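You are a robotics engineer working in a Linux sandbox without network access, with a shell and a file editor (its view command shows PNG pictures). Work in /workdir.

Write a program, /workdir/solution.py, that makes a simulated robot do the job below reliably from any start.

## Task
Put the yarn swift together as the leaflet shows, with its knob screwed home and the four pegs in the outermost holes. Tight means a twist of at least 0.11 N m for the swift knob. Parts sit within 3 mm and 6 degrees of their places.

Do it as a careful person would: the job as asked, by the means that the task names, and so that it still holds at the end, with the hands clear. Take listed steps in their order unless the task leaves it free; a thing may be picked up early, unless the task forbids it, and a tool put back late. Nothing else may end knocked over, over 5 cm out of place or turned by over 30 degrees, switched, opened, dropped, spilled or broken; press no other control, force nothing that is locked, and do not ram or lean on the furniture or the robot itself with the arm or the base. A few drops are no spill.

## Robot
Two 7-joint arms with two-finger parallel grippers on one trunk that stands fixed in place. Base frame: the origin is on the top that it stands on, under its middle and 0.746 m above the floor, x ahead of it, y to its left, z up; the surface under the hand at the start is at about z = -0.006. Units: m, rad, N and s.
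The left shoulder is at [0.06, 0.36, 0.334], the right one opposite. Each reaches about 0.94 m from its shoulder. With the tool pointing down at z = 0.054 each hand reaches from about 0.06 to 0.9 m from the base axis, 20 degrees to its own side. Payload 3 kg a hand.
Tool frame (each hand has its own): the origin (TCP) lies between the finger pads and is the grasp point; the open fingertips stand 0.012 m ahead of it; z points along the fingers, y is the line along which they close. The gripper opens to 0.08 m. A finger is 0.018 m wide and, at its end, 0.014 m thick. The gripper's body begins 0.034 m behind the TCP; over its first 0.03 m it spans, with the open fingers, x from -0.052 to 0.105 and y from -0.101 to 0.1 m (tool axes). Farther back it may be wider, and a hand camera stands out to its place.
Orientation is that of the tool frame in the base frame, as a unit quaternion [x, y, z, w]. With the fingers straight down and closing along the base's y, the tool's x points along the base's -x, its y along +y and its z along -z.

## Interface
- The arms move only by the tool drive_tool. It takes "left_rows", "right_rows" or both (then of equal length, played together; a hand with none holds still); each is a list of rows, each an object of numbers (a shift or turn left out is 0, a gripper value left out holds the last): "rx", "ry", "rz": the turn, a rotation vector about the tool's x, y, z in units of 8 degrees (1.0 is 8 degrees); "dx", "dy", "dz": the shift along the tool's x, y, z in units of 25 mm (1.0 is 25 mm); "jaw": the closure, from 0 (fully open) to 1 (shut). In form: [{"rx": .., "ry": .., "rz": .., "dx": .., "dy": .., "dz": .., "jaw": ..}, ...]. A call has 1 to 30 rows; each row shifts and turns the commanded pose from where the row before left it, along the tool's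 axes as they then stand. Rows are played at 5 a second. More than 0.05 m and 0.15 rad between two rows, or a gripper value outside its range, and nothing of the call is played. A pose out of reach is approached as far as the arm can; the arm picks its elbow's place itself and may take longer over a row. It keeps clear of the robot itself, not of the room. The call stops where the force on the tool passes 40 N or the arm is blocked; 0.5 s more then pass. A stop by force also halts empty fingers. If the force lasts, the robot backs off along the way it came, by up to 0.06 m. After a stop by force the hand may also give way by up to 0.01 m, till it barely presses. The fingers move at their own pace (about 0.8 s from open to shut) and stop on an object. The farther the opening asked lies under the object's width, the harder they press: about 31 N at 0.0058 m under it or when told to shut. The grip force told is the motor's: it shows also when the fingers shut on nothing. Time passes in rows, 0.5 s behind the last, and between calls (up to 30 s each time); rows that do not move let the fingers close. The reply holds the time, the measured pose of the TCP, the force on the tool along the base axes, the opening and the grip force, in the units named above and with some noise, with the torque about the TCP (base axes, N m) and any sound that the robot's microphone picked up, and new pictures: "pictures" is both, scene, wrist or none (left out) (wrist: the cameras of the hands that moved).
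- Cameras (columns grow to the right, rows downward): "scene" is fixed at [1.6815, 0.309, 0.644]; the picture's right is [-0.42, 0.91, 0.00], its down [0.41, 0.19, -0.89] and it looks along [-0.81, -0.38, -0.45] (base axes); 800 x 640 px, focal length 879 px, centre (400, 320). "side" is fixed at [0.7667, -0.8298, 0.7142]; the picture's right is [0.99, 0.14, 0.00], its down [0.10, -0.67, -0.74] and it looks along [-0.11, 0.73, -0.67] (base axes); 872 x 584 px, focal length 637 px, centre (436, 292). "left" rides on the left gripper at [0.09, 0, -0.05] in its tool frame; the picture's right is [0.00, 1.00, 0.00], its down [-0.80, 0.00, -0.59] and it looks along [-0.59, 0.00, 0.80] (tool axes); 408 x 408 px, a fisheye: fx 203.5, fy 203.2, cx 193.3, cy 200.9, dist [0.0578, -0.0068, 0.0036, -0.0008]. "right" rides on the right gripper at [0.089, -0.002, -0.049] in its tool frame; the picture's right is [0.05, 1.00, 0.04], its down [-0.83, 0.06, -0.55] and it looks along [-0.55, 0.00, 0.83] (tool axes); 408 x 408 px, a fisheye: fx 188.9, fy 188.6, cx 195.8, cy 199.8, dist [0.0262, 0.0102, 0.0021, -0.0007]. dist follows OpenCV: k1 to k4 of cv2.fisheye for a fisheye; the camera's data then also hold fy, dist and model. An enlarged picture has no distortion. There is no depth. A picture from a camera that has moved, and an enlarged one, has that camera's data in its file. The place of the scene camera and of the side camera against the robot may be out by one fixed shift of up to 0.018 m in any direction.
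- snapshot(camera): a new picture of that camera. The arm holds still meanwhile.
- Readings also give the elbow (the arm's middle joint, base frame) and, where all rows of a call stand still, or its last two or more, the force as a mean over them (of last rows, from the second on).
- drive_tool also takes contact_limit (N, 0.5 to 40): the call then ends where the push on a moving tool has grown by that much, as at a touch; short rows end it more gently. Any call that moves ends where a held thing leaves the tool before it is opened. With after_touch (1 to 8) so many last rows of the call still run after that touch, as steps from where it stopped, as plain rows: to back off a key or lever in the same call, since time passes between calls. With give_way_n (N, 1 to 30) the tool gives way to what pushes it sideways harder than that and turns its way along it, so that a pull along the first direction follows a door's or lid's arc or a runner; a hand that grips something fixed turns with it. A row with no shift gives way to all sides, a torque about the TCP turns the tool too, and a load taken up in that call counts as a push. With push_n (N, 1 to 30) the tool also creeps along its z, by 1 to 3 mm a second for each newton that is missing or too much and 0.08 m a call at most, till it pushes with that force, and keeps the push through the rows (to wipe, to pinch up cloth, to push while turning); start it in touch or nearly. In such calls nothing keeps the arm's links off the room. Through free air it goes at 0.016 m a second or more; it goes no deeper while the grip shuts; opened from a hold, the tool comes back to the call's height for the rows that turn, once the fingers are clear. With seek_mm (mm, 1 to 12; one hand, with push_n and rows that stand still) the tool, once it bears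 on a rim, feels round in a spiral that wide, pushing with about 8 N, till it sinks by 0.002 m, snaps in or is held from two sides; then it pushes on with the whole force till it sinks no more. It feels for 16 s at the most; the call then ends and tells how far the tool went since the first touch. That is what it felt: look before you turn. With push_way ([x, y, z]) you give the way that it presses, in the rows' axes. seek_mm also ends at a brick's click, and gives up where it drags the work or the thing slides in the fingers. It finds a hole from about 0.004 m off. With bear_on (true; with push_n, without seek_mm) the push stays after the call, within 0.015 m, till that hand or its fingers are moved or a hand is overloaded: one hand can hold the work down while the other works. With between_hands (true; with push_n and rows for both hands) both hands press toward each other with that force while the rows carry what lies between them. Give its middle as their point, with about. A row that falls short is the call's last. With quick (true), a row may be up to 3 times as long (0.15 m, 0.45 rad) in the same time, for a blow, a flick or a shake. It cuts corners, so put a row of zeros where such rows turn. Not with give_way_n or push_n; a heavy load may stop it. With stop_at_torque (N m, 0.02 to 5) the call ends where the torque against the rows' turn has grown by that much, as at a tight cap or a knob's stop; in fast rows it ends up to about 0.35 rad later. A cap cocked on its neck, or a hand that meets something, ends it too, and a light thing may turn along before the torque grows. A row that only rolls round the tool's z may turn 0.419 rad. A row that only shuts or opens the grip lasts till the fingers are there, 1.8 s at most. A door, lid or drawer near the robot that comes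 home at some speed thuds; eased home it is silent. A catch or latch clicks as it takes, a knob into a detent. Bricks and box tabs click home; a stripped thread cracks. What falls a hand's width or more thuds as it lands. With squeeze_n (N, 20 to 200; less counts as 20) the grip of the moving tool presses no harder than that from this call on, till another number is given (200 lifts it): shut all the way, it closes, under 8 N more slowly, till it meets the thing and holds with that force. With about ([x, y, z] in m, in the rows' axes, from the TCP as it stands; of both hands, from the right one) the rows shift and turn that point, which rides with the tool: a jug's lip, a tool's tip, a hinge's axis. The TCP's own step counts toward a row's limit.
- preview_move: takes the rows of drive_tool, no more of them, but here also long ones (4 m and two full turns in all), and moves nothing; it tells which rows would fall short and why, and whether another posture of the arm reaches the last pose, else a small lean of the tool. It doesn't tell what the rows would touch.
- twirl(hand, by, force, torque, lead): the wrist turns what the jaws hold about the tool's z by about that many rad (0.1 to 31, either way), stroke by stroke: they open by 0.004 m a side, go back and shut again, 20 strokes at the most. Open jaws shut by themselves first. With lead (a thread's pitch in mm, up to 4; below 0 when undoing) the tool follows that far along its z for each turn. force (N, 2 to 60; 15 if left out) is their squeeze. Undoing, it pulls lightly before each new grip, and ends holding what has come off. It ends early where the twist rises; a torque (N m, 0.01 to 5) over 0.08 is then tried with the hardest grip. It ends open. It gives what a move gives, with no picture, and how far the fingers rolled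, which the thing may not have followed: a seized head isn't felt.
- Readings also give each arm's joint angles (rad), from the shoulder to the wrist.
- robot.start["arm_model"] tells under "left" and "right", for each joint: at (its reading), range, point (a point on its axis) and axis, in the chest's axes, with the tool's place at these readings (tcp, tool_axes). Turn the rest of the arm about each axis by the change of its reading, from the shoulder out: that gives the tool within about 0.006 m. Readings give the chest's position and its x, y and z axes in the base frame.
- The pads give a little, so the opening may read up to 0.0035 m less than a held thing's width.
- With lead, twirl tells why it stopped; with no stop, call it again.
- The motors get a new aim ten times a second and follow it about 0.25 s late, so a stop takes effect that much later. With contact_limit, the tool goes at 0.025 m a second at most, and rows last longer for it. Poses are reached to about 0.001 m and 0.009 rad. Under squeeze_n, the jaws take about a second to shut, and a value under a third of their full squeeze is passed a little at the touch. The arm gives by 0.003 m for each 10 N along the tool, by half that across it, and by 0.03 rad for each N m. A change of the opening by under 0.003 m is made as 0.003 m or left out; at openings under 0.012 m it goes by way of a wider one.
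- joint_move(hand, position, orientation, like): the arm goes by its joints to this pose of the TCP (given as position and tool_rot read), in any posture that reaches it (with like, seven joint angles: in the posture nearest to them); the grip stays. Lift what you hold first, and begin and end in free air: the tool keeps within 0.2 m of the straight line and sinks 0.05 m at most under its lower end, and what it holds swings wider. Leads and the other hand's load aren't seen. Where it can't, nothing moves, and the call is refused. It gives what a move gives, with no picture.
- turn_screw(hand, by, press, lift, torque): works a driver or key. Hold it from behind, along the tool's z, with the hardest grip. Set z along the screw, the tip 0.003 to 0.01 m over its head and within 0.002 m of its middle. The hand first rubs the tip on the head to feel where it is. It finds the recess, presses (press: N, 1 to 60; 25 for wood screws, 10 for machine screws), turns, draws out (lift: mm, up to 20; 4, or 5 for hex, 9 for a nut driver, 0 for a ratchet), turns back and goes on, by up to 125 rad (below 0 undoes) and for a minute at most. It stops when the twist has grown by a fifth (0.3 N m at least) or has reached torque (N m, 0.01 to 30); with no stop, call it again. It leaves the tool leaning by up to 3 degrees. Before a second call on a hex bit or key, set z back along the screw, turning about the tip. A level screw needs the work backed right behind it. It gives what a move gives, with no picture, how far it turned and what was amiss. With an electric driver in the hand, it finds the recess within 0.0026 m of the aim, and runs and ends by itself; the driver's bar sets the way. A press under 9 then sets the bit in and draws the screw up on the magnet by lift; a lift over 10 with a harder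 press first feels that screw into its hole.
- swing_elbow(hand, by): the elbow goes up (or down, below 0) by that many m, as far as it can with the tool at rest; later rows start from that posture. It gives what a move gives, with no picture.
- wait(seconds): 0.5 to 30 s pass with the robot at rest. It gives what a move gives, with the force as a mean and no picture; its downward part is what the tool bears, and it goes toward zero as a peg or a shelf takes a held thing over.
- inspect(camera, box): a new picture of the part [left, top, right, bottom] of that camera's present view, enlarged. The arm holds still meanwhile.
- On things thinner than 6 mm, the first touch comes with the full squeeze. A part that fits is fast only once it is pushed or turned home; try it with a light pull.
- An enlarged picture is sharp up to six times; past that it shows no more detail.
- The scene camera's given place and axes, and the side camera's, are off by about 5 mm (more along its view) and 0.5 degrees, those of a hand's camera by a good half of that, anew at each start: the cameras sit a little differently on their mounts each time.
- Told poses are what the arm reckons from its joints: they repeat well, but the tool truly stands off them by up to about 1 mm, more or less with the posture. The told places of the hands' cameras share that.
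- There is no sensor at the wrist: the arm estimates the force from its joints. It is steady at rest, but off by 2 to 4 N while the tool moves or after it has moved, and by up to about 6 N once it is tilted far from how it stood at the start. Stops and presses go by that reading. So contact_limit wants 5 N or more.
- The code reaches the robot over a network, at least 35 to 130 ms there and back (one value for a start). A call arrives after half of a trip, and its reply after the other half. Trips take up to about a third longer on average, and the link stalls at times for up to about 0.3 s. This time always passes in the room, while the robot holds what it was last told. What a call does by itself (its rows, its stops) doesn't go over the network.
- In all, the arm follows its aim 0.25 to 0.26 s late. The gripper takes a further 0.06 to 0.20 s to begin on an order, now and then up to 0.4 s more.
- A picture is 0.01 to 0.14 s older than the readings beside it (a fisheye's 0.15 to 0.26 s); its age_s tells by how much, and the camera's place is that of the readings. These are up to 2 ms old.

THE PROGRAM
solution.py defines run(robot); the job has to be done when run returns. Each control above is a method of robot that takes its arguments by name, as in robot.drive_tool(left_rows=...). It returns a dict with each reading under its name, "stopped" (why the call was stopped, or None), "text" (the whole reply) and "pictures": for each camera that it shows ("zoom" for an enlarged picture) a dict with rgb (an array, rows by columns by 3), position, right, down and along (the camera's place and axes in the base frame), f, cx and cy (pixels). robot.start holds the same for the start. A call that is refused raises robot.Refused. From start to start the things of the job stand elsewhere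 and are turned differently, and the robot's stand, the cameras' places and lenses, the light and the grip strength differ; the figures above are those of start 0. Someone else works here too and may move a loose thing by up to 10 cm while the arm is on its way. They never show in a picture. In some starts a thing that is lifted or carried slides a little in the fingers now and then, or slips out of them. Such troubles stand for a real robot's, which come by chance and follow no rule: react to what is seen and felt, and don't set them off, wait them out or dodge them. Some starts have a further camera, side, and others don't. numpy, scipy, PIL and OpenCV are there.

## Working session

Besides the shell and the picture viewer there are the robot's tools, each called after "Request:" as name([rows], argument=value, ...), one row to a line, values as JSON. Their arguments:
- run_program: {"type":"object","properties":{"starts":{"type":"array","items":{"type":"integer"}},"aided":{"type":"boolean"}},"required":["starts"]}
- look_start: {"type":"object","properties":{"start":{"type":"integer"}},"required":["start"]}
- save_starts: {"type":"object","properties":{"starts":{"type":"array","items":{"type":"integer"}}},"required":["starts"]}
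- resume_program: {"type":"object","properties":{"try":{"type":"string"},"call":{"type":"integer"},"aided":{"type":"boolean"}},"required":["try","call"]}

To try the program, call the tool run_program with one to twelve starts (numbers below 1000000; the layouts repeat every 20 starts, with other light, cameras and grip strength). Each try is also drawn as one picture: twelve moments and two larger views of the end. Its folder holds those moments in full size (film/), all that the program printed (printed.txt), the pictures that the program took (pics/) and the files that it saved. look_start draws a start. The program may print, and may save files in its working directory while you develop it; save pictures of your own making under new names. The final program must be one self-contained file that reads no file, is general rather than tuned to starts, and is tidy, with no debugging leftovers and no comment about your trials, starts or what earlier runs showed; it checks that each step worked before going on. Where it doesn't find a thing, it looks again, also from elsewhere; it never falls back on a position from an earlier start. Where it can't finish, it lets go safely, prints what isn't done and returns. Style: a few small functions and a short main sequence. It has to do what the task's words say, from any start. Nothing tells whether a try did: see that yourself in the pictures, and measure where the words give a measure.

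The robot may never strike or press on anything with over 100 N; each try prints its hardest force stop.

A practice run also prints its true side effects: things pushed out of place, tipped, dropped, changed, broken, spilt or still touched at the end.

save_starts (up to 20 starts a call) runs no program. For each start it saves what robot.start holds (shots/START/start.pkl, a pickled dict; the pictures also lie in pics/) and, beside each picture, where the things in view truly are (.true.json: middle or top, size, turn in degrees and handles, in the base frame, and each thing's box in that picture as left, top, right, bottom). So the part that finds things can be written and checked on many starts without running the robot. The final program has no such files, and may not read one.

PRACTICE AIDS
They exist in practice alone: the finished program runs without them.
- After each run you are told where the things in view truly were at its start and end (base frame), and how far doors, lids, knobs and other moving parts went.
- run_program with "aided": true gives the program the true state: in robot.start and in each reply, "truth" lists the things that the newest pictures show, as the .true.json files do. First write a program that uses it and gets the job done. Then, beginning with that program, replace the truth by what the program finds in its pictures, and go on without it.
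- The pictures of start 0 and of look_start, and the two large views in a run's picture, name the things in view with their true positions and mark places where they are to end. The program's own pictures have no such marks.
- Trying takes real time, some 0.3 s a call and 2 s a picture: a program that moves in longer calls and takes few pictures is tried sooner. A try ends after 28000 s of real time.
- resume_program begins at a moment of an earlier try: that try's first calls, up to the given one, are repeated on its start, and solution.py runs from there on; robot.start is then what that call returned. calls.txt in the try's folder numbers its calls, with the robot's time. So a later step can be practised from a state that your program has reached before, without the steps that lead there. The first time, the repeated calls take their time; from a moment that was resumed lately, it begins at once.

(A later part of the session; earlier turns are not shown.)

```bash
cd /workdir && ls runs | tail -8 && wc -l src/*.py && for s in 17 14 4; do echo == $s; grep -n -e 'Looking again' -e CRASH -e '^<<' -e '^>>' runs/019_start$s/printed.txt | cut -c1-200 | head -150; done
```

```text
015_start16
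016_start16
017_start16
018_start16
019_start1
019_start14
019_start17
019_start4
  227 src/10_geometry.py
   96 src/20_parts.py
  163 src/30_vision.py
  183 src/40_hand.py
  141 src/50_bench.py
  129 src/60_search.py
  164 src/65_look.py
  141 src/70_plan.py
  164 src/80_moves.py
  144 src/90_job.py
 1552 total
== 17
3:>> find_workplace
13:>> find_leaflet board
14:<< find_leaflet 0.76 leaflet [402.8  17.6  -7.5] tilt [-18.9  21.4] yaw 39.4 cpu 1.8
15:>> search
16:<< search 0.64 spindle foot [ 614.7 -121.4   -4.7] tilt [-0.4  0.7] yaw -133.9 | 0.41 spindle foot [ 301.8 -238.1   -5.4] tilt [ 4.9 -0.5] yaw 50.3 cpu 2.4
17:>> search
18:<< search 0.61 spindle foot [ 615.2 -119.2    1. ] tilt [-0.7  0.1] yaw 46.2 | 0.38 spindle foot [803.5 -75.1   4.5] tilt [-1.5  1.6] yaw -136.8 cpu 2.5
19:<< find_workplace spindle foot [ 613.9 -119.1    5.7] tilt [-0.1  0.1] yaw 46.1 0.935 cpu 7.6
20:>> calibrate_on_foot spindle foot
24:<< calibrate_on_foot 0.89 d [-0.01  0.06  0.  ] r [-0.16 -0.09  0.02] spindle foot [ 613.3 -119.2    5.9] tilt [0. 0.] yaw 46.1 0.9368 cpu 0.8
25:>> calibrate_on_foot spindle foot
30:<< calibrate_on_foot 0.84 d [-0.07  0.18 -0.01] r [-0.01  0.3   0.06] spindle foot [ 613.3 -119.1    5.1] tilt [ 0. -0.] yaw 46.1 0.9393 cpu 0.8
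31:>> take_stock
40:>> locate_board
41:<< locate_board 0.72 board [ 636.9 -141.     5.1] tilt [0. 0.] yaw 45.9 cpu 0.3
43:>> search
44:<< search 0.65 cross foot [ 302.3 -241.2    4.5] tilt [0.2 0.6] yaw 50.0 | 0.61 cross foot [803.4 -78.1   2.1] tilt [-12.1  12.6] yaw -136.8 cpu 1.5
45:>> search
46:<< search 0.82 lower arm [ 495.2 -368.4    4.7] tilt [-1.5 -0.5] yaw 90.7 | 0.71 lower arm [839.5 -42.2   5.3] tilt [-0.   1.1] yaw -137.3 cpu 2.2
47:>> search
48:<< search 0.87 upper arm [839.4 -42.1   5.4] tilt [0.1 1. ] yaw -137.2 | 0.24 upper arm [688.8 106.7  -8.5] tilt [-2.3 -1. ] yaw 45.5 cpu 1.3
49:>> search
50:<< search 0.81 spacer [ 726.5 -306.2   -1. ] tilt [-0.4  0.1] yaw 45.9 | 0.42 spacer [ 404.3 -296.9   -1.6] tilt [-1.1  1.7] yaw 45.9 cpu 1.0
51:>> search
52:<< search 0.84 ring [ 404.5 -296.1    7.3] tilt [-3.5  0.6] yaw 45.9 | 0.44 ring [ 779.  -233.4    5.1] tilt [ 0.1 -1.3] yaw 45.9 cpu 0.5
53:>> search
54:<< search 0.51 knob [ 774.8 -230.2    0.5] tilt [ 8.  -9.1] yaw 55.1 | 0.24 knob [783.4 209.1   5.2] tilt [-0.3  0.7] yaw 45.4 cpu 0.4
55:>> search
56:<< search 0.77 peg [688.8  66.7   8.3] tilt [-0.2 -0.1] yaw 45.9 | 0.77 peg [717.7  96.9   8.3] tilt [-0.  -0.1] yaw 45.9 cpu 2.3
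57:>> search
58:<< search 0.80 peg [717.6  96.9   8.3] tilt [ 0.  -0.1] yaw 45.9 | 0.76 peg [746.9 127.2   9.1] tilt [-0.4 -0.1] yaw 45.9 cpu 2.4
59:>> search
60:<< search 0.84 peg [746.9 127.1   9. ] tilt [-0.5 -0. ] yaw 45.9 | 0.65 peg [775.6 157.    5.2] tilt [0.7 0.3] yaw 45.9 cpu 2.1
61:>> search
62:<< search 0.70 peg [775.2 157.    4.8] tilt [0.9 0.3] yaw 45.9 | 0.38 peg [777.5 168.4   4.9] tilt [-8.3  0.4] yaw 46.2 cpu 2.2
63:>> find_fallen knob
64:>> search
65:<< search 0.60 knob [ 770.3 -228.4    8.4] tilt [ 39.6 -24.9] yaw 60.9 | 0.26 knob [784.4 209.8   2.1] tilt [-0.3  0.6] yaw 45.5 cpu 2.3
69:>> search
70:<< search 0.81 knob [ 770.4 -227.8    6.4] tilt [ 41. -24.] yaw 60.9 | 0.26 knob [ 791.2 -288.1   -0.5] tilt [ 0.3 -0.6] yaw 5.2 cpu 2.9
71:<< find_fallen knob [ 770.4 -227.8    6.4] tilt [ 41.  -23.9] yaw 60.8 cpu 5.3
72:>> spot_aside upper arm
73:<< spot_aside [ 662. -276.    5.] cpu 0.5
74:>> transfer upper arm
75:>> approach upper arm
78:<< approach right 2.0 [66. -0. 15.] pitch 0 cpu 0.4
93:<< transfer True upper arm [ 661.4 -276.7    5.8] tilt [0.2 0. ] yaw -134.1 off [-0.4 -0.   0.7] cpu 0.8
94:>> spot_aside knob
95:<< spot_aside [ 473. -149.    5.] cpu 0.7
96:>> transfer knob
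97:>> approach knob
100:<< approach right 4.0 [ 0.  0. 17.] pitch 45 cpu 0.2
115:<< transfer True knob [ 473.4 -148.9    6.7] tilt [ 0.1 -0.7] yaw 75.7 off [ 0.6 -0.1  1.5] cpu 0.6
116:>> transfer cross foot
117:>> approach cross foot
124:<< approach right 4.2 [60. -0. 21.] pitch 15 cpu 1.7
158:<< transfer True cross foot [ 613.2 -117.6    5.5] tilt [-0.1 -0.1] yaw -44.3 off [-0.3 -0.3 -0.1] cpu 3.3
159:>> transfer spacer
160:>> approach spacer
163:<< approach right 2.5 [ 0.  0. 40.] pitch 15 cpu 1.1
184:<< transfer True spacer [ 613.9 -118.5   27.7] tilt [-0.1 -0.1] yaw 45.8 off [ 0.3 -0.   0. ] cpu 1.8
185:>> transfer lower arm
186:>> approach lower arm
189:<< approach right 1.9 [47.  0. 15.] pitch 15 cpu 0.6
212:<< transfer True lower arm [ 614.  -119.    65.8] tilt [0.1 0.2] yaw 45.9 off [ 0.  -0.   0.7] cpu 1.5
213:>> transfer upper arm
214:>> approach upper arm
218:<< approach right 1.8 [47. -0. 15.] pitch 0 cpu 0.5
262:<< transfer True upper arm [ 614.9 -114.8   65.2] tilt [0.1 0.2] yaw -43.1 off [-0.3 -0.3 -0.4] cpu 2.9
263:>> transfer ring
264:>> approach ring
269:<< approach left 3.0 [ 0.  0. 14.] pitch 0 cpu 1.1
290:<< transfer True ring [ 615.4 -116.4   82.5] tilt [-0.1  0.1] yaw 30.7 off [-0.5  0.1 -0.6] cpu 1.8
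291:>> transfer knob
292:>> approach knob
296:<< approach left 2.5 [ 0.  0. 17.] pitch 0 cpu 0.5
320:<< transfer True knob [ 614.2 -115.9   98.7] tilt [-0.4  0.3] yaw 40.4 off [-0.2  0.2 -0.1] cpu 1.5
321:>> screw_home
322:>> approach knob
325:<< approach left 1.4 [ 0.  0. 17.] pitch 0 cpu 0.6
340:>> twist_knob
343:<< twist_knob 0.08 cpu 0.0
344:>> twist_knob
347:<< twist_knob 0.21 cpu 0.0
348:>> twist_knob
351:<< twist_knob 0.13 cpu 0.0
352:>> twist_knob
355:<< twist_knob 0.21 cpu 0.0
358:>> transfer peg
359:>> approach peg
362:<< approach left 1.2 [ 0.  0. 67.] pitch 0 cpu 0.7
385:<< transfer True peg [ 506.5 -206.3   73.4] tilt [2.8 3. ] yaw -108.9 off [-0.6 -0.   6.1] cpu 2.1
386:Looking again, as the peg does not sit right.
400:>> take_stock
412:>> locate_board
413:<< locate_board 0.77 board [ 637.5 -141.2    5.1] tilt [0. 0.] yaw 46.0 cpu 0.5
415:>> search
416:<< search 0.66 upper arm [ 612.2 -113.6   67.5] tilt [0.4 0.7] yaw -139.4 | 0.51 upper arm [588.3 -85.2  65.6] tilt [-0.1 -0.4] yaw 131.4 cpu 1.8
421:>> transfer peg
422:>> approach peg
425:<< approach left 0.8 [ 0.  0. 67.] pitch 0 cpu 0.7
434:Looking again, as the swift is not where it was.
449:>> take_stock
459:>> locate_board
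460:<< locate_board 0.76 board [ 637.4 -141.2    5.1] tilt [0. 0.] yaw 46.0 cpu 0.5
462:>> search
463:<< search 0.72 upper arm [ 599.3 -129.4   64.6] tilt [0.3 1. ] yaw -141.5 | 0.51 upper arm [ 622.4 -158.5   65.3] tilt [-0.3 -0.6] yaw 128.3 cpu 2.1
467:>> transfer peg
468:>> approach peg
469:<< approach left 0.0 [-1. -0. 65.] pitch 2 cpu 0.1
509:Looking again, as the peg keeps catching.
524:>> take_stock
534:>> locate_board
535:<< locate_board 0.69 board [ 634.  -145.4    5.1] tilt [0. 0.] yaw 46.1 cpu 0.5
537:>> search
538:<< search 0.36 upper arm [ 403.4 -371.7   62.8] tilt [-0.6  0.5] yaw 179.6 | 0.27 upper arm [876.6 135.9  66.3] tilt [-10.6 -10.3] yaw 136.2 cpu 1.0
539:Looking again, as the swift cannot be found.
551:>> take_stock
561:>> locate_board
562:<< locate_board 0.57 board [ 633.6 -146.4    5.1] tilt [0. 0.] yaw 46.1 cpu 0.5
564:>> search
565:<< search 0.63 upper arm [ 403.7 -370.7   64.6] tilt [0.4 0.6] yaw 179.3 | 0.23 upper arm [869.6  97.8  60.3] tilt [ 5.4 -3.2] yaw 138.4 cpu 1.3
569:>> search
570:<< search 0.43 peg [ 488.5 -356.7   -6. ] tilt [10.8 -9. ] yaw 46.2 | 0.34 peg [763.8 154.3   4.1] tilt [-0.2 -2. ] yaw 46.1 cpu 2.2
571:>> find_fallen peg
572:>> search
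573:<< search 0.83 peg [624.  101.4   6.6] tilt [-2.5 57.2] yaw -177.5 | 0.66 peg [ 496.8 -366.7   -8. ] tilt [ 5.5 -2.7] yaw 46.2 cpu 6.6
576:>> search
577:<< search 0.90 peg [624.8 100.6   4.3] tilt [-2.7 57.2] yaw -177.3 | 0.37 peg [616.1 268.9   3.3] tilt [  2.7 -57.1] yaw 2.7 cpu 6.0
578:<< find_fallen peg [624.8 100.6   4.3] tilt [-2.7 57.2] yaw -177.3 cpu 12.8
579:>> transfer peg
580:>> approach peg
581:<< approach NO_PLAN cpu 0.0
582:<< transfer False peg [602.4 142.1 174.8] tilt [-2.1 -0.8] yaw -1.1 off [ 667.7 -153.3  107.8] cpu 0.0
583:>> transfer peg
584:>> approach peg
585:<< approach left 0.0 [-0. -0. 65.] pitch 2 cpu 0.1
586:Looking again, as a move was refused: it found no way there; nothing moved.
601:>> take_stock
611:>> locate_board
612:<< locate_board 0.64 board [ 633.4 -146.6    5.1] tilt [0. 0.] yaw 46.1 cpu 0.6
617:>> transfer peg
618:>> approach peg
619:<< approach NO_PLAN cpu 0.0
620:<< transfer False peg [766.8  95.7 319.9] tilt [-1.9  0.9] yaw -35.6 off [ 636.5 -321.4  252.7] cpu 0.0
621:>> transfer peg
622:>> approach peg
623:<< approach left 0.0 [-0. -0. 65.] pitch 2 cpu 0.1
624:Looking again, as a move was refused: it found no way there; nothing moved.
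636:>> take_stock
== 14
3:>> find_workplace
13:>> find_leaflet board
14:<< find_leaflet 0.98 leaflet [401.1  -8.2  -7.2] tilt [-22.1  18. ] yaw 51.0 cpu 1.9
15:>> search
16:<< search 0.61 spindle foot [625.1 -94.1  -6. ] tilt [-1.3 -0.3] yaw -126.3 | 0.49 spindle foot [ 393.5 -160.5   -3.2] tilt [2.3 0.6] yaw 75.0 cpu 2.4
17:>> search
18:<< search 0.60 spindle foot [624.5 -94.5  -4.7] tilt [-1.2 -0. ] yaw 53.6 | 0.51 spindle foot [ 392.3 -166.    -3.1] tilt [3.  3.7] yaw 74.8 cpu 2.4
19:<< find_workplace spindle foot [623.2 -94.6  -0.9] tilt [-0.3 -0. ] yaw -126.6 0.925 cpu 7.6
20:>> calibrate_on_foot spindle foot
24:<< calibrate_on_foot 0.89 d [-0.09 -0.15 -0.01] r [-0.02  0.07 -0.06] spindle foot [623.  -95.1  -1.8] tilt [ 0. -0.] yaw -126.7 0.9284 cpu 0.8
25:>> calibrate_on_foot spindle foot
30:<< calibrate_on_foot 0.88 d [0.01 0.02 0.  ] r [0.   0.19 0.01] spindle foot [622.7 -94.7  -1.8] tilt [ 0.1 -0. ] yaw -126.7 0.9273 cpu 0.8
31:>> take_stock
40:>> locate_board
41:<< locate_board 0.92 board [ 646.8 -114.6   -1.8] tilt [0. 0.] yaw 53.2 cpu 0.3
43:>> search
44:<< search 0.93 cross foot [ 393.1 -165.    -3.8] tilt [-1.5  2.6] yaw 75.0 | 0.66 cross foot [ 606.7 -226.6   -4.2] tilt [-18.9  12.6] yaw 60.1 cpu 1.8
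45:>> search
46:<< search 0.86 lower arm [ 579.  -268.7   -1.3] tilt [ 0.2 -0.1] yaw 61.0 | 0.73 lower arm [813.4  -8.3  -1.6] tilt [-0.3  0.4] yaw -128.0 cpu 2.4
47:>> search
48:<< search 0.89 upper arm [813.3  -8.2  -1.5] tilt [-0.3  0.3] yaw -128.0 cpu 1.3
49:>> search
50:<< search 0.87 spacer [ 447.7 -296.2   -1.2] tilt [-0.1  0.5] yaw 53.2 | 0.29 spacer [720.2  46.5  -3.6] tilt [-7.1 -9. ] yaw 53.3 cpu 1.2
51:>> search
52:<< search 0.82 ring [ 439.8 -403.1   -1.2] tilt [-0.7  0.3] yaw 53.2 | 0.64 ring [715.2  39.    6.5] tilt [4.2 1. ] yaw 53.3 cpu 0.5
53:>> search
54:<< search 0.74 knob [714.1  39.2  -1.5] tilt [4.2 1.4] yaw 81.6 cpu 0.4
55:>> search
56:<< search 0.87 peg [673.8  98.    0.7] tilt [ 0.2 -0. ] yaw 53.2 | 0.83 peg [750.2 198.7  -1. ] tilt [-0.7 -0.1] yaw 53.2 cpu 2.7
57:>> search
58:<< search 0.83 peg [750.2 198.7  -1. ] tilt [-0.7 -0.1] yaw 53.2 | 0.83 peg [698.7 131.5   0.8] tilt [ 0.2 -0.1] yaw 53.2 cpu 2.7
59:>> search
60:<< search 0.83 peg [698.7 131.4   0.8] tilt [ 0.1 -0.1] yaw 53.2 | 0.80 peg [723.  164.6  -0.3] tilt [0.7 0.2] yaw 53.2 cpu 2.5
61:>> search
62:<< search 0.85 peg [723.  164.5  -0.3] tilt [0.7 0.3] yaw 53.2 | 0.30 peg [734.4 207.   -2.8] tilt [ 3.3 -0.6] yaw 53.3 cpu 2.5
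63:>> spot_aside lower arm
64:<< spot_aside [ 593. -374.   -2.] cpu 0.5
65:>> transfer lower arm
66:>> approach lower arm
70:<< approach right 1.4 [30.  0. 14.] pitch 0 cpu 0.4
83:<< transfer True lower arm [ 592.3 -373.6   -1.6] tilt [ 0.1 -0.1] yaw 53.1 off [-0.1  0.5  0.1] cpu 0.8
84:>> spot_aside upper arm
85:<< spot_aside [ 572. -308.   -2.] cpu 0.5
86:>> transfer upper arm
87:>> approach upper arm
90:<< approach right 3.5 [46. -0. 14.] pitch 0 cpu 0.4
105:<< transfer True upper arm [ 571.4 -307.9   -1.4] tilt [-0.1  0. ] yaw -126.8 off [0.  0.7 0.3] cpu 0.9
106:>> spot_aside knob
107:<< spot_aside [ 485. -144.   -2.] cpu 0.9
108:>> transfer knob
109:>> approach knob
114:<< approach right 1.9 [ 0.  0. 17.] pitch 0 cpu 0.5
129:<< transfer True knob [ 485.4 -143.2   -1.1] tilt [-0.  -0.1] yaw 23.5 off [0.5 0.1 0.7] cpu 0.9
130:>> transfer cross foot
131:>> approach cross foot
134:<< approach right 3.9 [-79.   0.  18.] pitch 15 cpu 0.9
163:<< transfer True cross foot [622.7 -94.8  -1.9] tilt [ 0.2 -0.1] yaw -36.7 off [ 0.   0.1 -0.2] cpu 2.1
164:>> transfer spacer
165:>> approach spacer
169:<< approach left 2.2 [ 0.  0. 40.] pitch 0 cpu 2.0
190:<< transfer True spacer [623.3 -94.4  20.6] tilt [-0.  0.] yaw 68.3 off [-0.7  0.3 -0. ] cpu 2.8
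191:>> transfer lower arm
192:>> approach lower arm
196:<< approach right 2.9 [46.  0. 14.] pitch 0 cpu 0.5
224:<< transfer True lower arm [622.9 -95.   57.6] tilt [ 0.1 -0.1] yaw 53.5 off [-0.3  0.2  0. ] cpu 1.9
225:>> transfer upper arm
226:>> approach upper arm
231:<< approach right 1.9 [46. -0. 14.] pitch 0 cpu 0.4
263:<< transfer True upper arm [623.2 -94.4  57.7] tilt [ 0.2 -0. ] yaw -36.5 off [ 0.4 -0.2  0. ] cpu 2.0
264:>> transfer ring
265:>> approach ring
268:<< approach right 5.1 [ 0.  0. 15.] pitch 15 cpu 0.7
289:<< transfer True ring [623.1 -94.2  74.6] tilt [-0.1 -0. ] yaw 53.4 off [-0.5  0.2  0.3] cpu 1.4
290:>> transfer knob
291:>> approach knob
296:<< approach left 2.8 [ 0.  0. 17.] pitch 0 cpu 0.5
316:<< transfer True knob [621.6 -95.9  86.9] tilt [0.2 0.3] yaw -37.5 off [ 1.5 -0.4 -4. ] cpu 1.2
317:>> screw_home
318:>> approach knob
321:<< approach left 1.6 [ 0.  0. 17.] pitch 0 cpu 0.6
336:>> twist_knob
339:<< twist_knob 0.08 cpu 0.0
340:>> twist_knob
343:<< twist_knob 0.14 cpu 0.0
344:>> twist_knob
347:<< twist_knob 0.13 cpu 0.0
348:>> twist_knob
351:<< twist_knob 0.18 cpu 0.0
352:>> twist_knob
355:<< twist_knob 0.27 cpu 0.0
358:>> transfer peg
359:>> approach peg
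363:<< approach left 1.3 [ 0.  0. 66.] pitch 0 cpu 0.7
386:<< transfer True peg [ 532.9 -200.4   66.7] tilt [3.2 3.8] yaw 79.7 off [ 0.1 -0.2  7.1] cpu 2.0
387:Looking again, as the peg does not sit right.
403:>> take_stock
415:>> locate_board
416:<< locate_board 0.97 board [ 646.9 -114.7   -1.8] tilt [0. 0.] yaw 53.3 cpu 0.5
422:>> transfer peg
423:>> approach peg
426:<< approach left 0.8 [ 0.  0. 66.] pitch 0 cpu 0.7
435:Looking again, as the swift is not where it was.
450:>> take_stock
460:>> locate_board
461:<< locate_board 0.95 board [ 647.1 -114.6   -1.8] tilt [0. 0.] yaw 53.3 cpu 0.5
463:>> search
464:<< search 0.74 upper arm [ 609.1 -111.9   58.3] tilt [0.1 0.1] yaw -130.9 | 0.55 upper arm [ 637.  -136.2   57.8] tilt [-0.1 -0.3] yaw 138.7 cpu 1.9
468:>> transfer peg
469:>> approach peg
470:<< approach left 0.0 [ 0.  0. 65.] pitch 3 cpu 0.1
486:<< transfer True peg [ 518.4 -216.8   66.7] tilt [2.6 2.9] yaw 64.3 off [0.1 0.3 6.7] cpu 1.3
487:Looking again, as the peg does not sit right.
503:>> take_stock
514:>> locate_board
515:<< locate_board 0.97 board [ 647.  -114.7   -1.8] tilt [0. 0.] yaw 53.3 cpu 0.5
521:>> transfer peg
522:>> approach peg
525:<< approach left 0.8 [ 0.  0. 66.] pitch 0 cpu 0.7
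535:Looking again, as the swift is not where it was.
550:>> take_stock
560:>> locate_board
561:<< locate_board 0.94 board [ 646.9 -114.6   -1.8] tilt [0. 0.] yaw 53.3 cpu 0.4
563:>> search
564:<< search 0.82 upper arm [ 568.  -159.5   58.1] tilt [ 0.  -0.1] yaw 55.9 | 0.56 upper arm [ 537.2 -138.9   57.8] tilt [-0.1 -0.3] yaw 146.3 cpu 1.8
568:>> transfer peg
569:>> approach peg
570:<< approach left 0.0 [ 1.  1. 66.] pitch 20 cpu 0.1
586:<< transfer True peg [ 490.8 -275.    67.9] tilt [2.8 3.6] yaw -4.0 off [-0.2  0.2  8. ] cpu 1.1
587:Looking again, as the peg does not sit right.
603:>> take_stock
614:>> locate_board
615:<< locate_board 0.97 board [ 647.  -114.5   -1.8] tilt [0. 0.] yaw 53.3 cpu 0.5
621:>> transfer peg
622:>> approach peg
625:<< approach left 0.9 [ 0.  0. 66.] pitch 0 cpu 1.0
661:<< transfer True peg [ 489.7 -271.1   63.8] tilt [2.5 3.7] yaw -5.2 off [-0.3 -0.8  4.1] cpu 3.4
662:Looking again, as the peg does not sit right.
678:>> take_stock
689:>> locate_board
690:<< locate_board 0.95 board [ 647.  -114.5   -1.8] tilt [0. 0.] yaw 53.2 cpu 0.5
696:>> transfer peg
697:>> approach peg
700:<< approach left 0.9 [ 0.  0. 66.] pitch 0 cpu 1.1
709:Looking again, as the swift is not where it was.
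724:>> take_stock
734:>> locate_board
735:<< locate_board 0.94 board [ 647.1 -114.6   -1.8] tilt [0. 0.] yaw 53.3 cpu 0.5
737:>> search
738:<< search 0.82 upper arm [ 535.7 -226.2   58.1] tilt [0.1 0. ] yaw 57.2 | 0.52 upper arm [ 504.3 -206.5   58.1] tilt [-0.2 -0.4] yaw 148.2 cpu 1.9
742:>> transfer peg
== 4
3:>> find_workplace
13:>> find_leaflet board
14:<< find_leaflet 0.93 leaflet [406.8  53.9  -6.9] tilt [-27.7   7. ] yaw 76.1 cpu 1.7
15:>> search
16:<< search 0.83 spindle foot [630.8 -64.6  -1.8] tilt [-0.4  0.3] yaw -120.5 | 0.54 spindle foot [ 489.  -159.9   -2.2] tilt [2.2 0.6] yaw 75.2 cpu 2.4
17:>> search
18:<< search 0.83 spindle foot [630.7 -64.5  -1.5] tilt [-0.4  0.3] yaw -120.5 | 0.50 spindle foot [ 489.6 -160.4   -1.3] tilt [-0.8 -0.7] yaw 75.4 cpu 2.5
19:<< find_workplace spindle foot [630.6 -64.3  -0.4] tilt [-0.3  0.2] yaw -120.5 0.957 cpu 7.5
20:>> calibrate_on_foot spindle foot
24:<< calibrate_on_foot 0.93 d [-0.05 -0.17 -0.01] r [-0.03  0.05 -0.06] spindle foot [629.8 -64.1  -1.6] tilt [0.1 0. ] yaw -120.4 0.9580 cpu 0.8
25:>> calibrate_on_foot spindle foot
30:<< calibrate_on_foot 0.89 d [ 0.07 -0.    0.01] r [-0.01  0.15 -0.  ] spindle foot [630.2 -64.5  -0.5] tilt [-0.  0.] yaw -120.5 0.9560 cpu 0.8
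31:>> take_stock
40:>> locate_board
41:<< locate_board 0.93 board [656.9 -82.1  -0.5] tilt [ 0. -0.] yaw 59.5 cpu 0.4
43:>> search
44:<< search 0.94 cross foot [ 488.9 -160.2   -0.5] tilt [-0.2 -0. ] yaw 75.2 | 0.49 cross foot [ 527.4 -343.6   -3.4] tilt [0.2 2.4] yaw -164.6 cpu 1.2
45:>> search
46:<< search 0.93 lower arm [ 478.3 -360.9   -0.5] tilt [-0.1  0. ] yaw -164.2 | 0.80 lower arm [842.3  42.   -0.4] tilt [ 0.5 -0.4] yaw 71.1 cpu 1.8
47:>> search
48:<< search 0.95 upper arm [842.4  42.   -0.4] tilt [ 0.1 -0.3] yaw 71.1 | 0.26 upper arm [649.8 178.6  -5.6] tilt [-0.6 -3.8] yaw 59.9 cpu 0.8
49:>> search
50:<< search 0.87 spacer [ 732.4 -281.7   -3.6] tilt [12.5 -7.3] yaw 59.5 | 0.36 spacer [513.6 -62.8 -10.7] tilt [-2.3 -2.7] yaw 59.5 cpu 1.1
51:>> search
52:<< search 0.91 ring [ 703.6 -349.7   -8.1] tilt [-0.7  1.3] yaw 59.5 | 0.67 ring [698.  103.6   8.1] tilt [5.1 1.9] yaw 59.6 cpu 0.5
53:>> search
54:<< search 0.76 knob [698.  103.7  -0.9] tilt [0.7 0.8] yaw 65.4 | 0.35 knob [723.1 305.5  -0.7] tilt [-0.7  0.4] yaw 65.3 cpu 0.5
55:>> search
56:<< search 0.95 peg [726.9 251.2  -0.9] tilt [-0.1  0.1] yaw 59.5 | 0.91 peg [705.1 214.    0.9] tilt [-0.3 -0. ] yaw 59.5 cpu 2.7
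57:>> search
58:<< search 0.91 peg [705.1 214.    0.9] tilt [-0.3 -0.1] yaw 59.5 | 0.87 peg [661.  139.3   1.3] tilt [0.  0.1] yaw 59.5 cpu 2.6
59:>> search
60:<< search 0.87 peg [661.  139.3   1.3] tilt [0.  0.1] yaw 59.5 | 0.74 peg [661.2 187.5   0. ] tilt [0. 0.] yaw 59.5 cpu 2.7
61:>> search
62:<< search 0.75 peg [661.2 187.5   0. ] tilt [0. 0.] yaw 59.5 | 0.37 peg [707.1 241.6   0.3] tilt [1.  2.9] yaw 59.5 cpu 2.4
63:>> spot_aside knob
64:<< spot_aside [ 591. -415.   -1.] cpu 0.3
65:>> transfer knob
66:>> approach knob
70:<< approach right 2.8 [ 0.  0. 17.] pitch 15 cpu 0.3
85:<< transfer True knob [ 590.9 -414.7   -0.4] tilt [-0. -0.] yaw 59.4 off [-0.1  0.1  0.1] cpu 0.6
86:>> transfer cross foot
87:>> approach cross foot
91:<< approach left 2.3 [67. -0. 18.] pitch 0 cpu 0.7
127:<< transfer True cross foot [628.7 -63.5  -1.3] tilt [0.1 0.1] yaw 149.5 off [-0.7 -0.  -0.3] cpu 2.2
128:>> transfer spacer
129:>> approach spacer
133:<< approach right 2.5 [ 0.  0. 41.] pitch 0 cpu 1.0
154:<< transfer True spacer [629.2 -64.4  22.8] tilt [0. 0.] yaw 74.3 off [ 0.4 -0.4  0.5] cpu 1.7
155:>> transfer lower arm
156:>> approach lower arm
159:<< approach right 1.9 [-48.   0.  15.] pitch 15 cpu 0.5
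182:<< transfer True lower arm [629.8 -63.7  61.1] tilt [ 0.1 -0. ] yaw -120.6 off [-0.6 -0.2  0.6] cpu 1.5
183:>> transfer upper arm
184:>> approach upper arm
189:<< approach right 2.9 [-86.   0.  15.] pitch 15 cpu 0.4
221:<< transfer True upper arm [629.5 -63.9  60.8] tilt [ 0.1 -0.1] yaw 149.6 off [-0.4 -0.3  0. ] cpu 2.0
222:>> transfer ring
223:>> approach ring
228:<< approach right 3.2 [ 0.  0. 14.] pitch 0 cpu 0.5
249:<< transfer True ring [630.1 -63.6  78.3] tilt [0. 0.] yaw 149.3 off [-0.5 -0.1  0.5] cpu 1.2
250:>> transfer knob
251:>> approach knob
254:<< approach right 1.3 [ 0.  0. 17.] pitch 0 cpu 0.4
272:<< transfer True knob [626.9 -62.2  93.3] tilt [-0.  -0.1] yaw 83.9 off [ 0.3 -3.6 -1.4] cpu 1.0
273:Looking again, as the knob does not sit right.
290:>> take_stock
300:>> locate_board
301:<< locate_board 0.98 board [657.1 -81.8  -0.5] tilt [ 0. -0.] yaw 59.5 cpu 0.5
308:>> transfer knob
309:>> approach knob
312:<< approach left 1.5 [ 0.  0. 17.] pitch 0 cpu 0.6
321:Looking again, as the swift is not where it was.
336:>> take_stock
346:>> locate_board
347:<< locate_board 0.70 board [657.2 -82.2  -0.5] tilt [ 0. -0.] yaw 59.5 cpu 0.5
349:>> search
350:<< search 0.30 upper arm [ 416.6 -371.8   58.2] tilt [ 4.6 -7.9] yaw 150.2 | 0.18 upper arm [806.4 126.1  67.1] tilt [ 4.9 -2.7] yaw -162.5 cpu 1.3
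351:Looking again, as the swift cannot be found.
363:>> take_stock
373:>> locate_board
374:<< locate_board 0.70 board [657.4 -82.2  -0.5] tilt [ 0. -0.] yaw 59.5 cpu 0.4
376:>> search
377:<< search 0.27 upper arm [ 374.3 -356.3   66.5] tilt [15.7 11.5] yaw 150.3 | 0.17 upper arm [806.9 124.8  62.9] tilt [ 5.3 -2.5] yaw -163.1 cpu 1.2
378:Looking again, as the swift cannot be found.
390:>> take_stock
400:>> locate_board
401:<< locate_board 0.70 board [657.3 -82.2  -0.5] tilt [ 0. -0.] yaw 59.5 cpu 0.5
403:>> search
404:<< search 0.29 upper arm [ 429.5 -378.    57.2] tilt [ 3.3 -9.8] yaw 150.2 | 0.28 upper arm [ 470.8 -408.5   57.9] tilt [ 8.9 15. ] yaw 153.1 cpu 1.3
405:Looking again, as the swift cannot be found.
417:>> take_stock
427:>> locate_board
428:<< locate_board 0.70 board [657.3 -82.3  -0.5] tilt [-0. -0.] yaw 59.5 cpu 0.4
430:>> search
431:<< search 0.31 upper arm [ 469.1 -409.1   51.1] tilt [13.7 10. ] yaw 149.9 | 0.28 upper arm [ 377.8 -347.9   60.4] tilt [ 2.4 -9.8] yaw 150.1 cpu 1.3
432:Looking again, as the swift cannot be found.
444:>> take_stock
454:>> locate_board
455:<< locate_board 0.69 board [657.4 -82.2  -0.5] tilt [-0. -0.] yaw 59.5 cpu 0.5
457:>> search
458:<< search 0.31 upper arm [ 448.9 -388.8   53.3] tilt [ 2.5 -9.2] yaw 150.1 | 0.18 upper arm [779.2 115.8  59.8] tilt [ 0.7 -3.7] yaw -161.1 cpu 1.4
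459:Looking again, as the swift cannot be found.
471:>> take_stock
481:>> locate_board
482:<< locate_board 0.69 board [657.5 -82.1  -0.5] tilt [-0. -0.] yaw 59.5 cpu 0.5
484:>> search
485:<< search 0.32 upper arm [ 466.4 -399.6   48.8] tilt [ 3.2 -7.3] yaw 150.2 | 0.19 upper arm [942.1 180.1  60.3] tilt [0.9 0.6] yaw 106.9 cpu 1.3
486:Looking again, as the swift cannot be found.
498:>> take_stock
508:>> locate_board
509:<< locate_board 0.70 board [657.3 -82.3  -0.5] tilt [-0. -0.] yaw 59.5 cpu 0.5
511:>> search
512:<< search 0.31 upper arm [ 424.6 -375.2   55. ] tilt [ 2.1 -9.2] yaw 149.9 | 0.18 upper arm [ 584.2 -437.8   62.7] tilt [-10.7   4. ] yaw 60.9 cpu 1.4
513:Looking again, as the swift cannot be found.
525:>> take_stock
535:>> locate_board
536:<< locate_board 0.69 board [657.3 -82.2  -0.5] tilt [-0. -0.] yaw 59.5 cpu 0.4
538:>> search
539:<< search 0.31 upper arm [ 424.1 -375.    52.9] tilt [ 2.3 -8.2] yaw 150.1 | 0.29 upper arm [ 465.3 -404.5   56.5] tilt [ 7.7 13.5] yaw 152.3 cpu 1.2
540:Looking again, as the swift cannot be found.
552:>> take_stock
558:Looking again, as a move was refused: it found no way there; nothing moved.
571:>> take_stock
580:>> locate_board
581:<< locate_board 0.70 board [657.3 -82.4  -0.5] tilt [-0. -0.] yaw 59.5 cpu 0.4
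583:>> search
584:<< search 0.28 upper arm [ 374.1 -345.1   57.2] tilt [ 2.1 -9.9] yaw 150.1 | 0.28 upper arm [ 466.8 -404.    54.7] tilt [ 7.7 12. ] yaw 152.1 cpu 1.1
585:Looking again, as the swift cannot be found.
598:>> transfer knob
599:>> approach knob
600:<< approach NO_PLAN cpu 0.0
601:<< transfer False knob [729.2 194.1 362.3] tilt [ 0.3 -0.1] yaw 135.4 off [514.7 134.3 362.9] cpu 0.0
602:>> transfer knob
603:>> approach knob
604:<< approach NO_PLAN cpu 0.0
605:<< transfer False knob [729.2 194.1 362.3] tilt [ 0.3 -0.1] yaw 135.4 off [514.7 106.3 362.9] cpu 0.0
606:>> transfer knob
607:>> approach knob
608:<< approach NO_PLAN cpu 0.0
609:<< transfer False knob [729.2 194.1 362.3] tilt [ 0.3 -0.1] yaw 135.4 off [554.7 190.3 362.9] cpu 0.0
610:>> transfer knob
611:>> approach knob
612:<< approach NO_PLAN cpu 0.0
613:<< transfer False knob [729.2 194.1 362.3] tilt [ 0.3 -0.1] yaw 135.4 off [594.7 134.3 362.9] cpu 0.0
614:>> transfer knob
615:>> approach knob
616:<< approach NO_PLAN cpu 0.0
617:<< transfer False knob [729.2 194.1 362.3] tilt [ 0.3 -0.1] yaw 135.4 off [594.7 190.3 362.9] cpu 0.0
618:>> transfer knob
```

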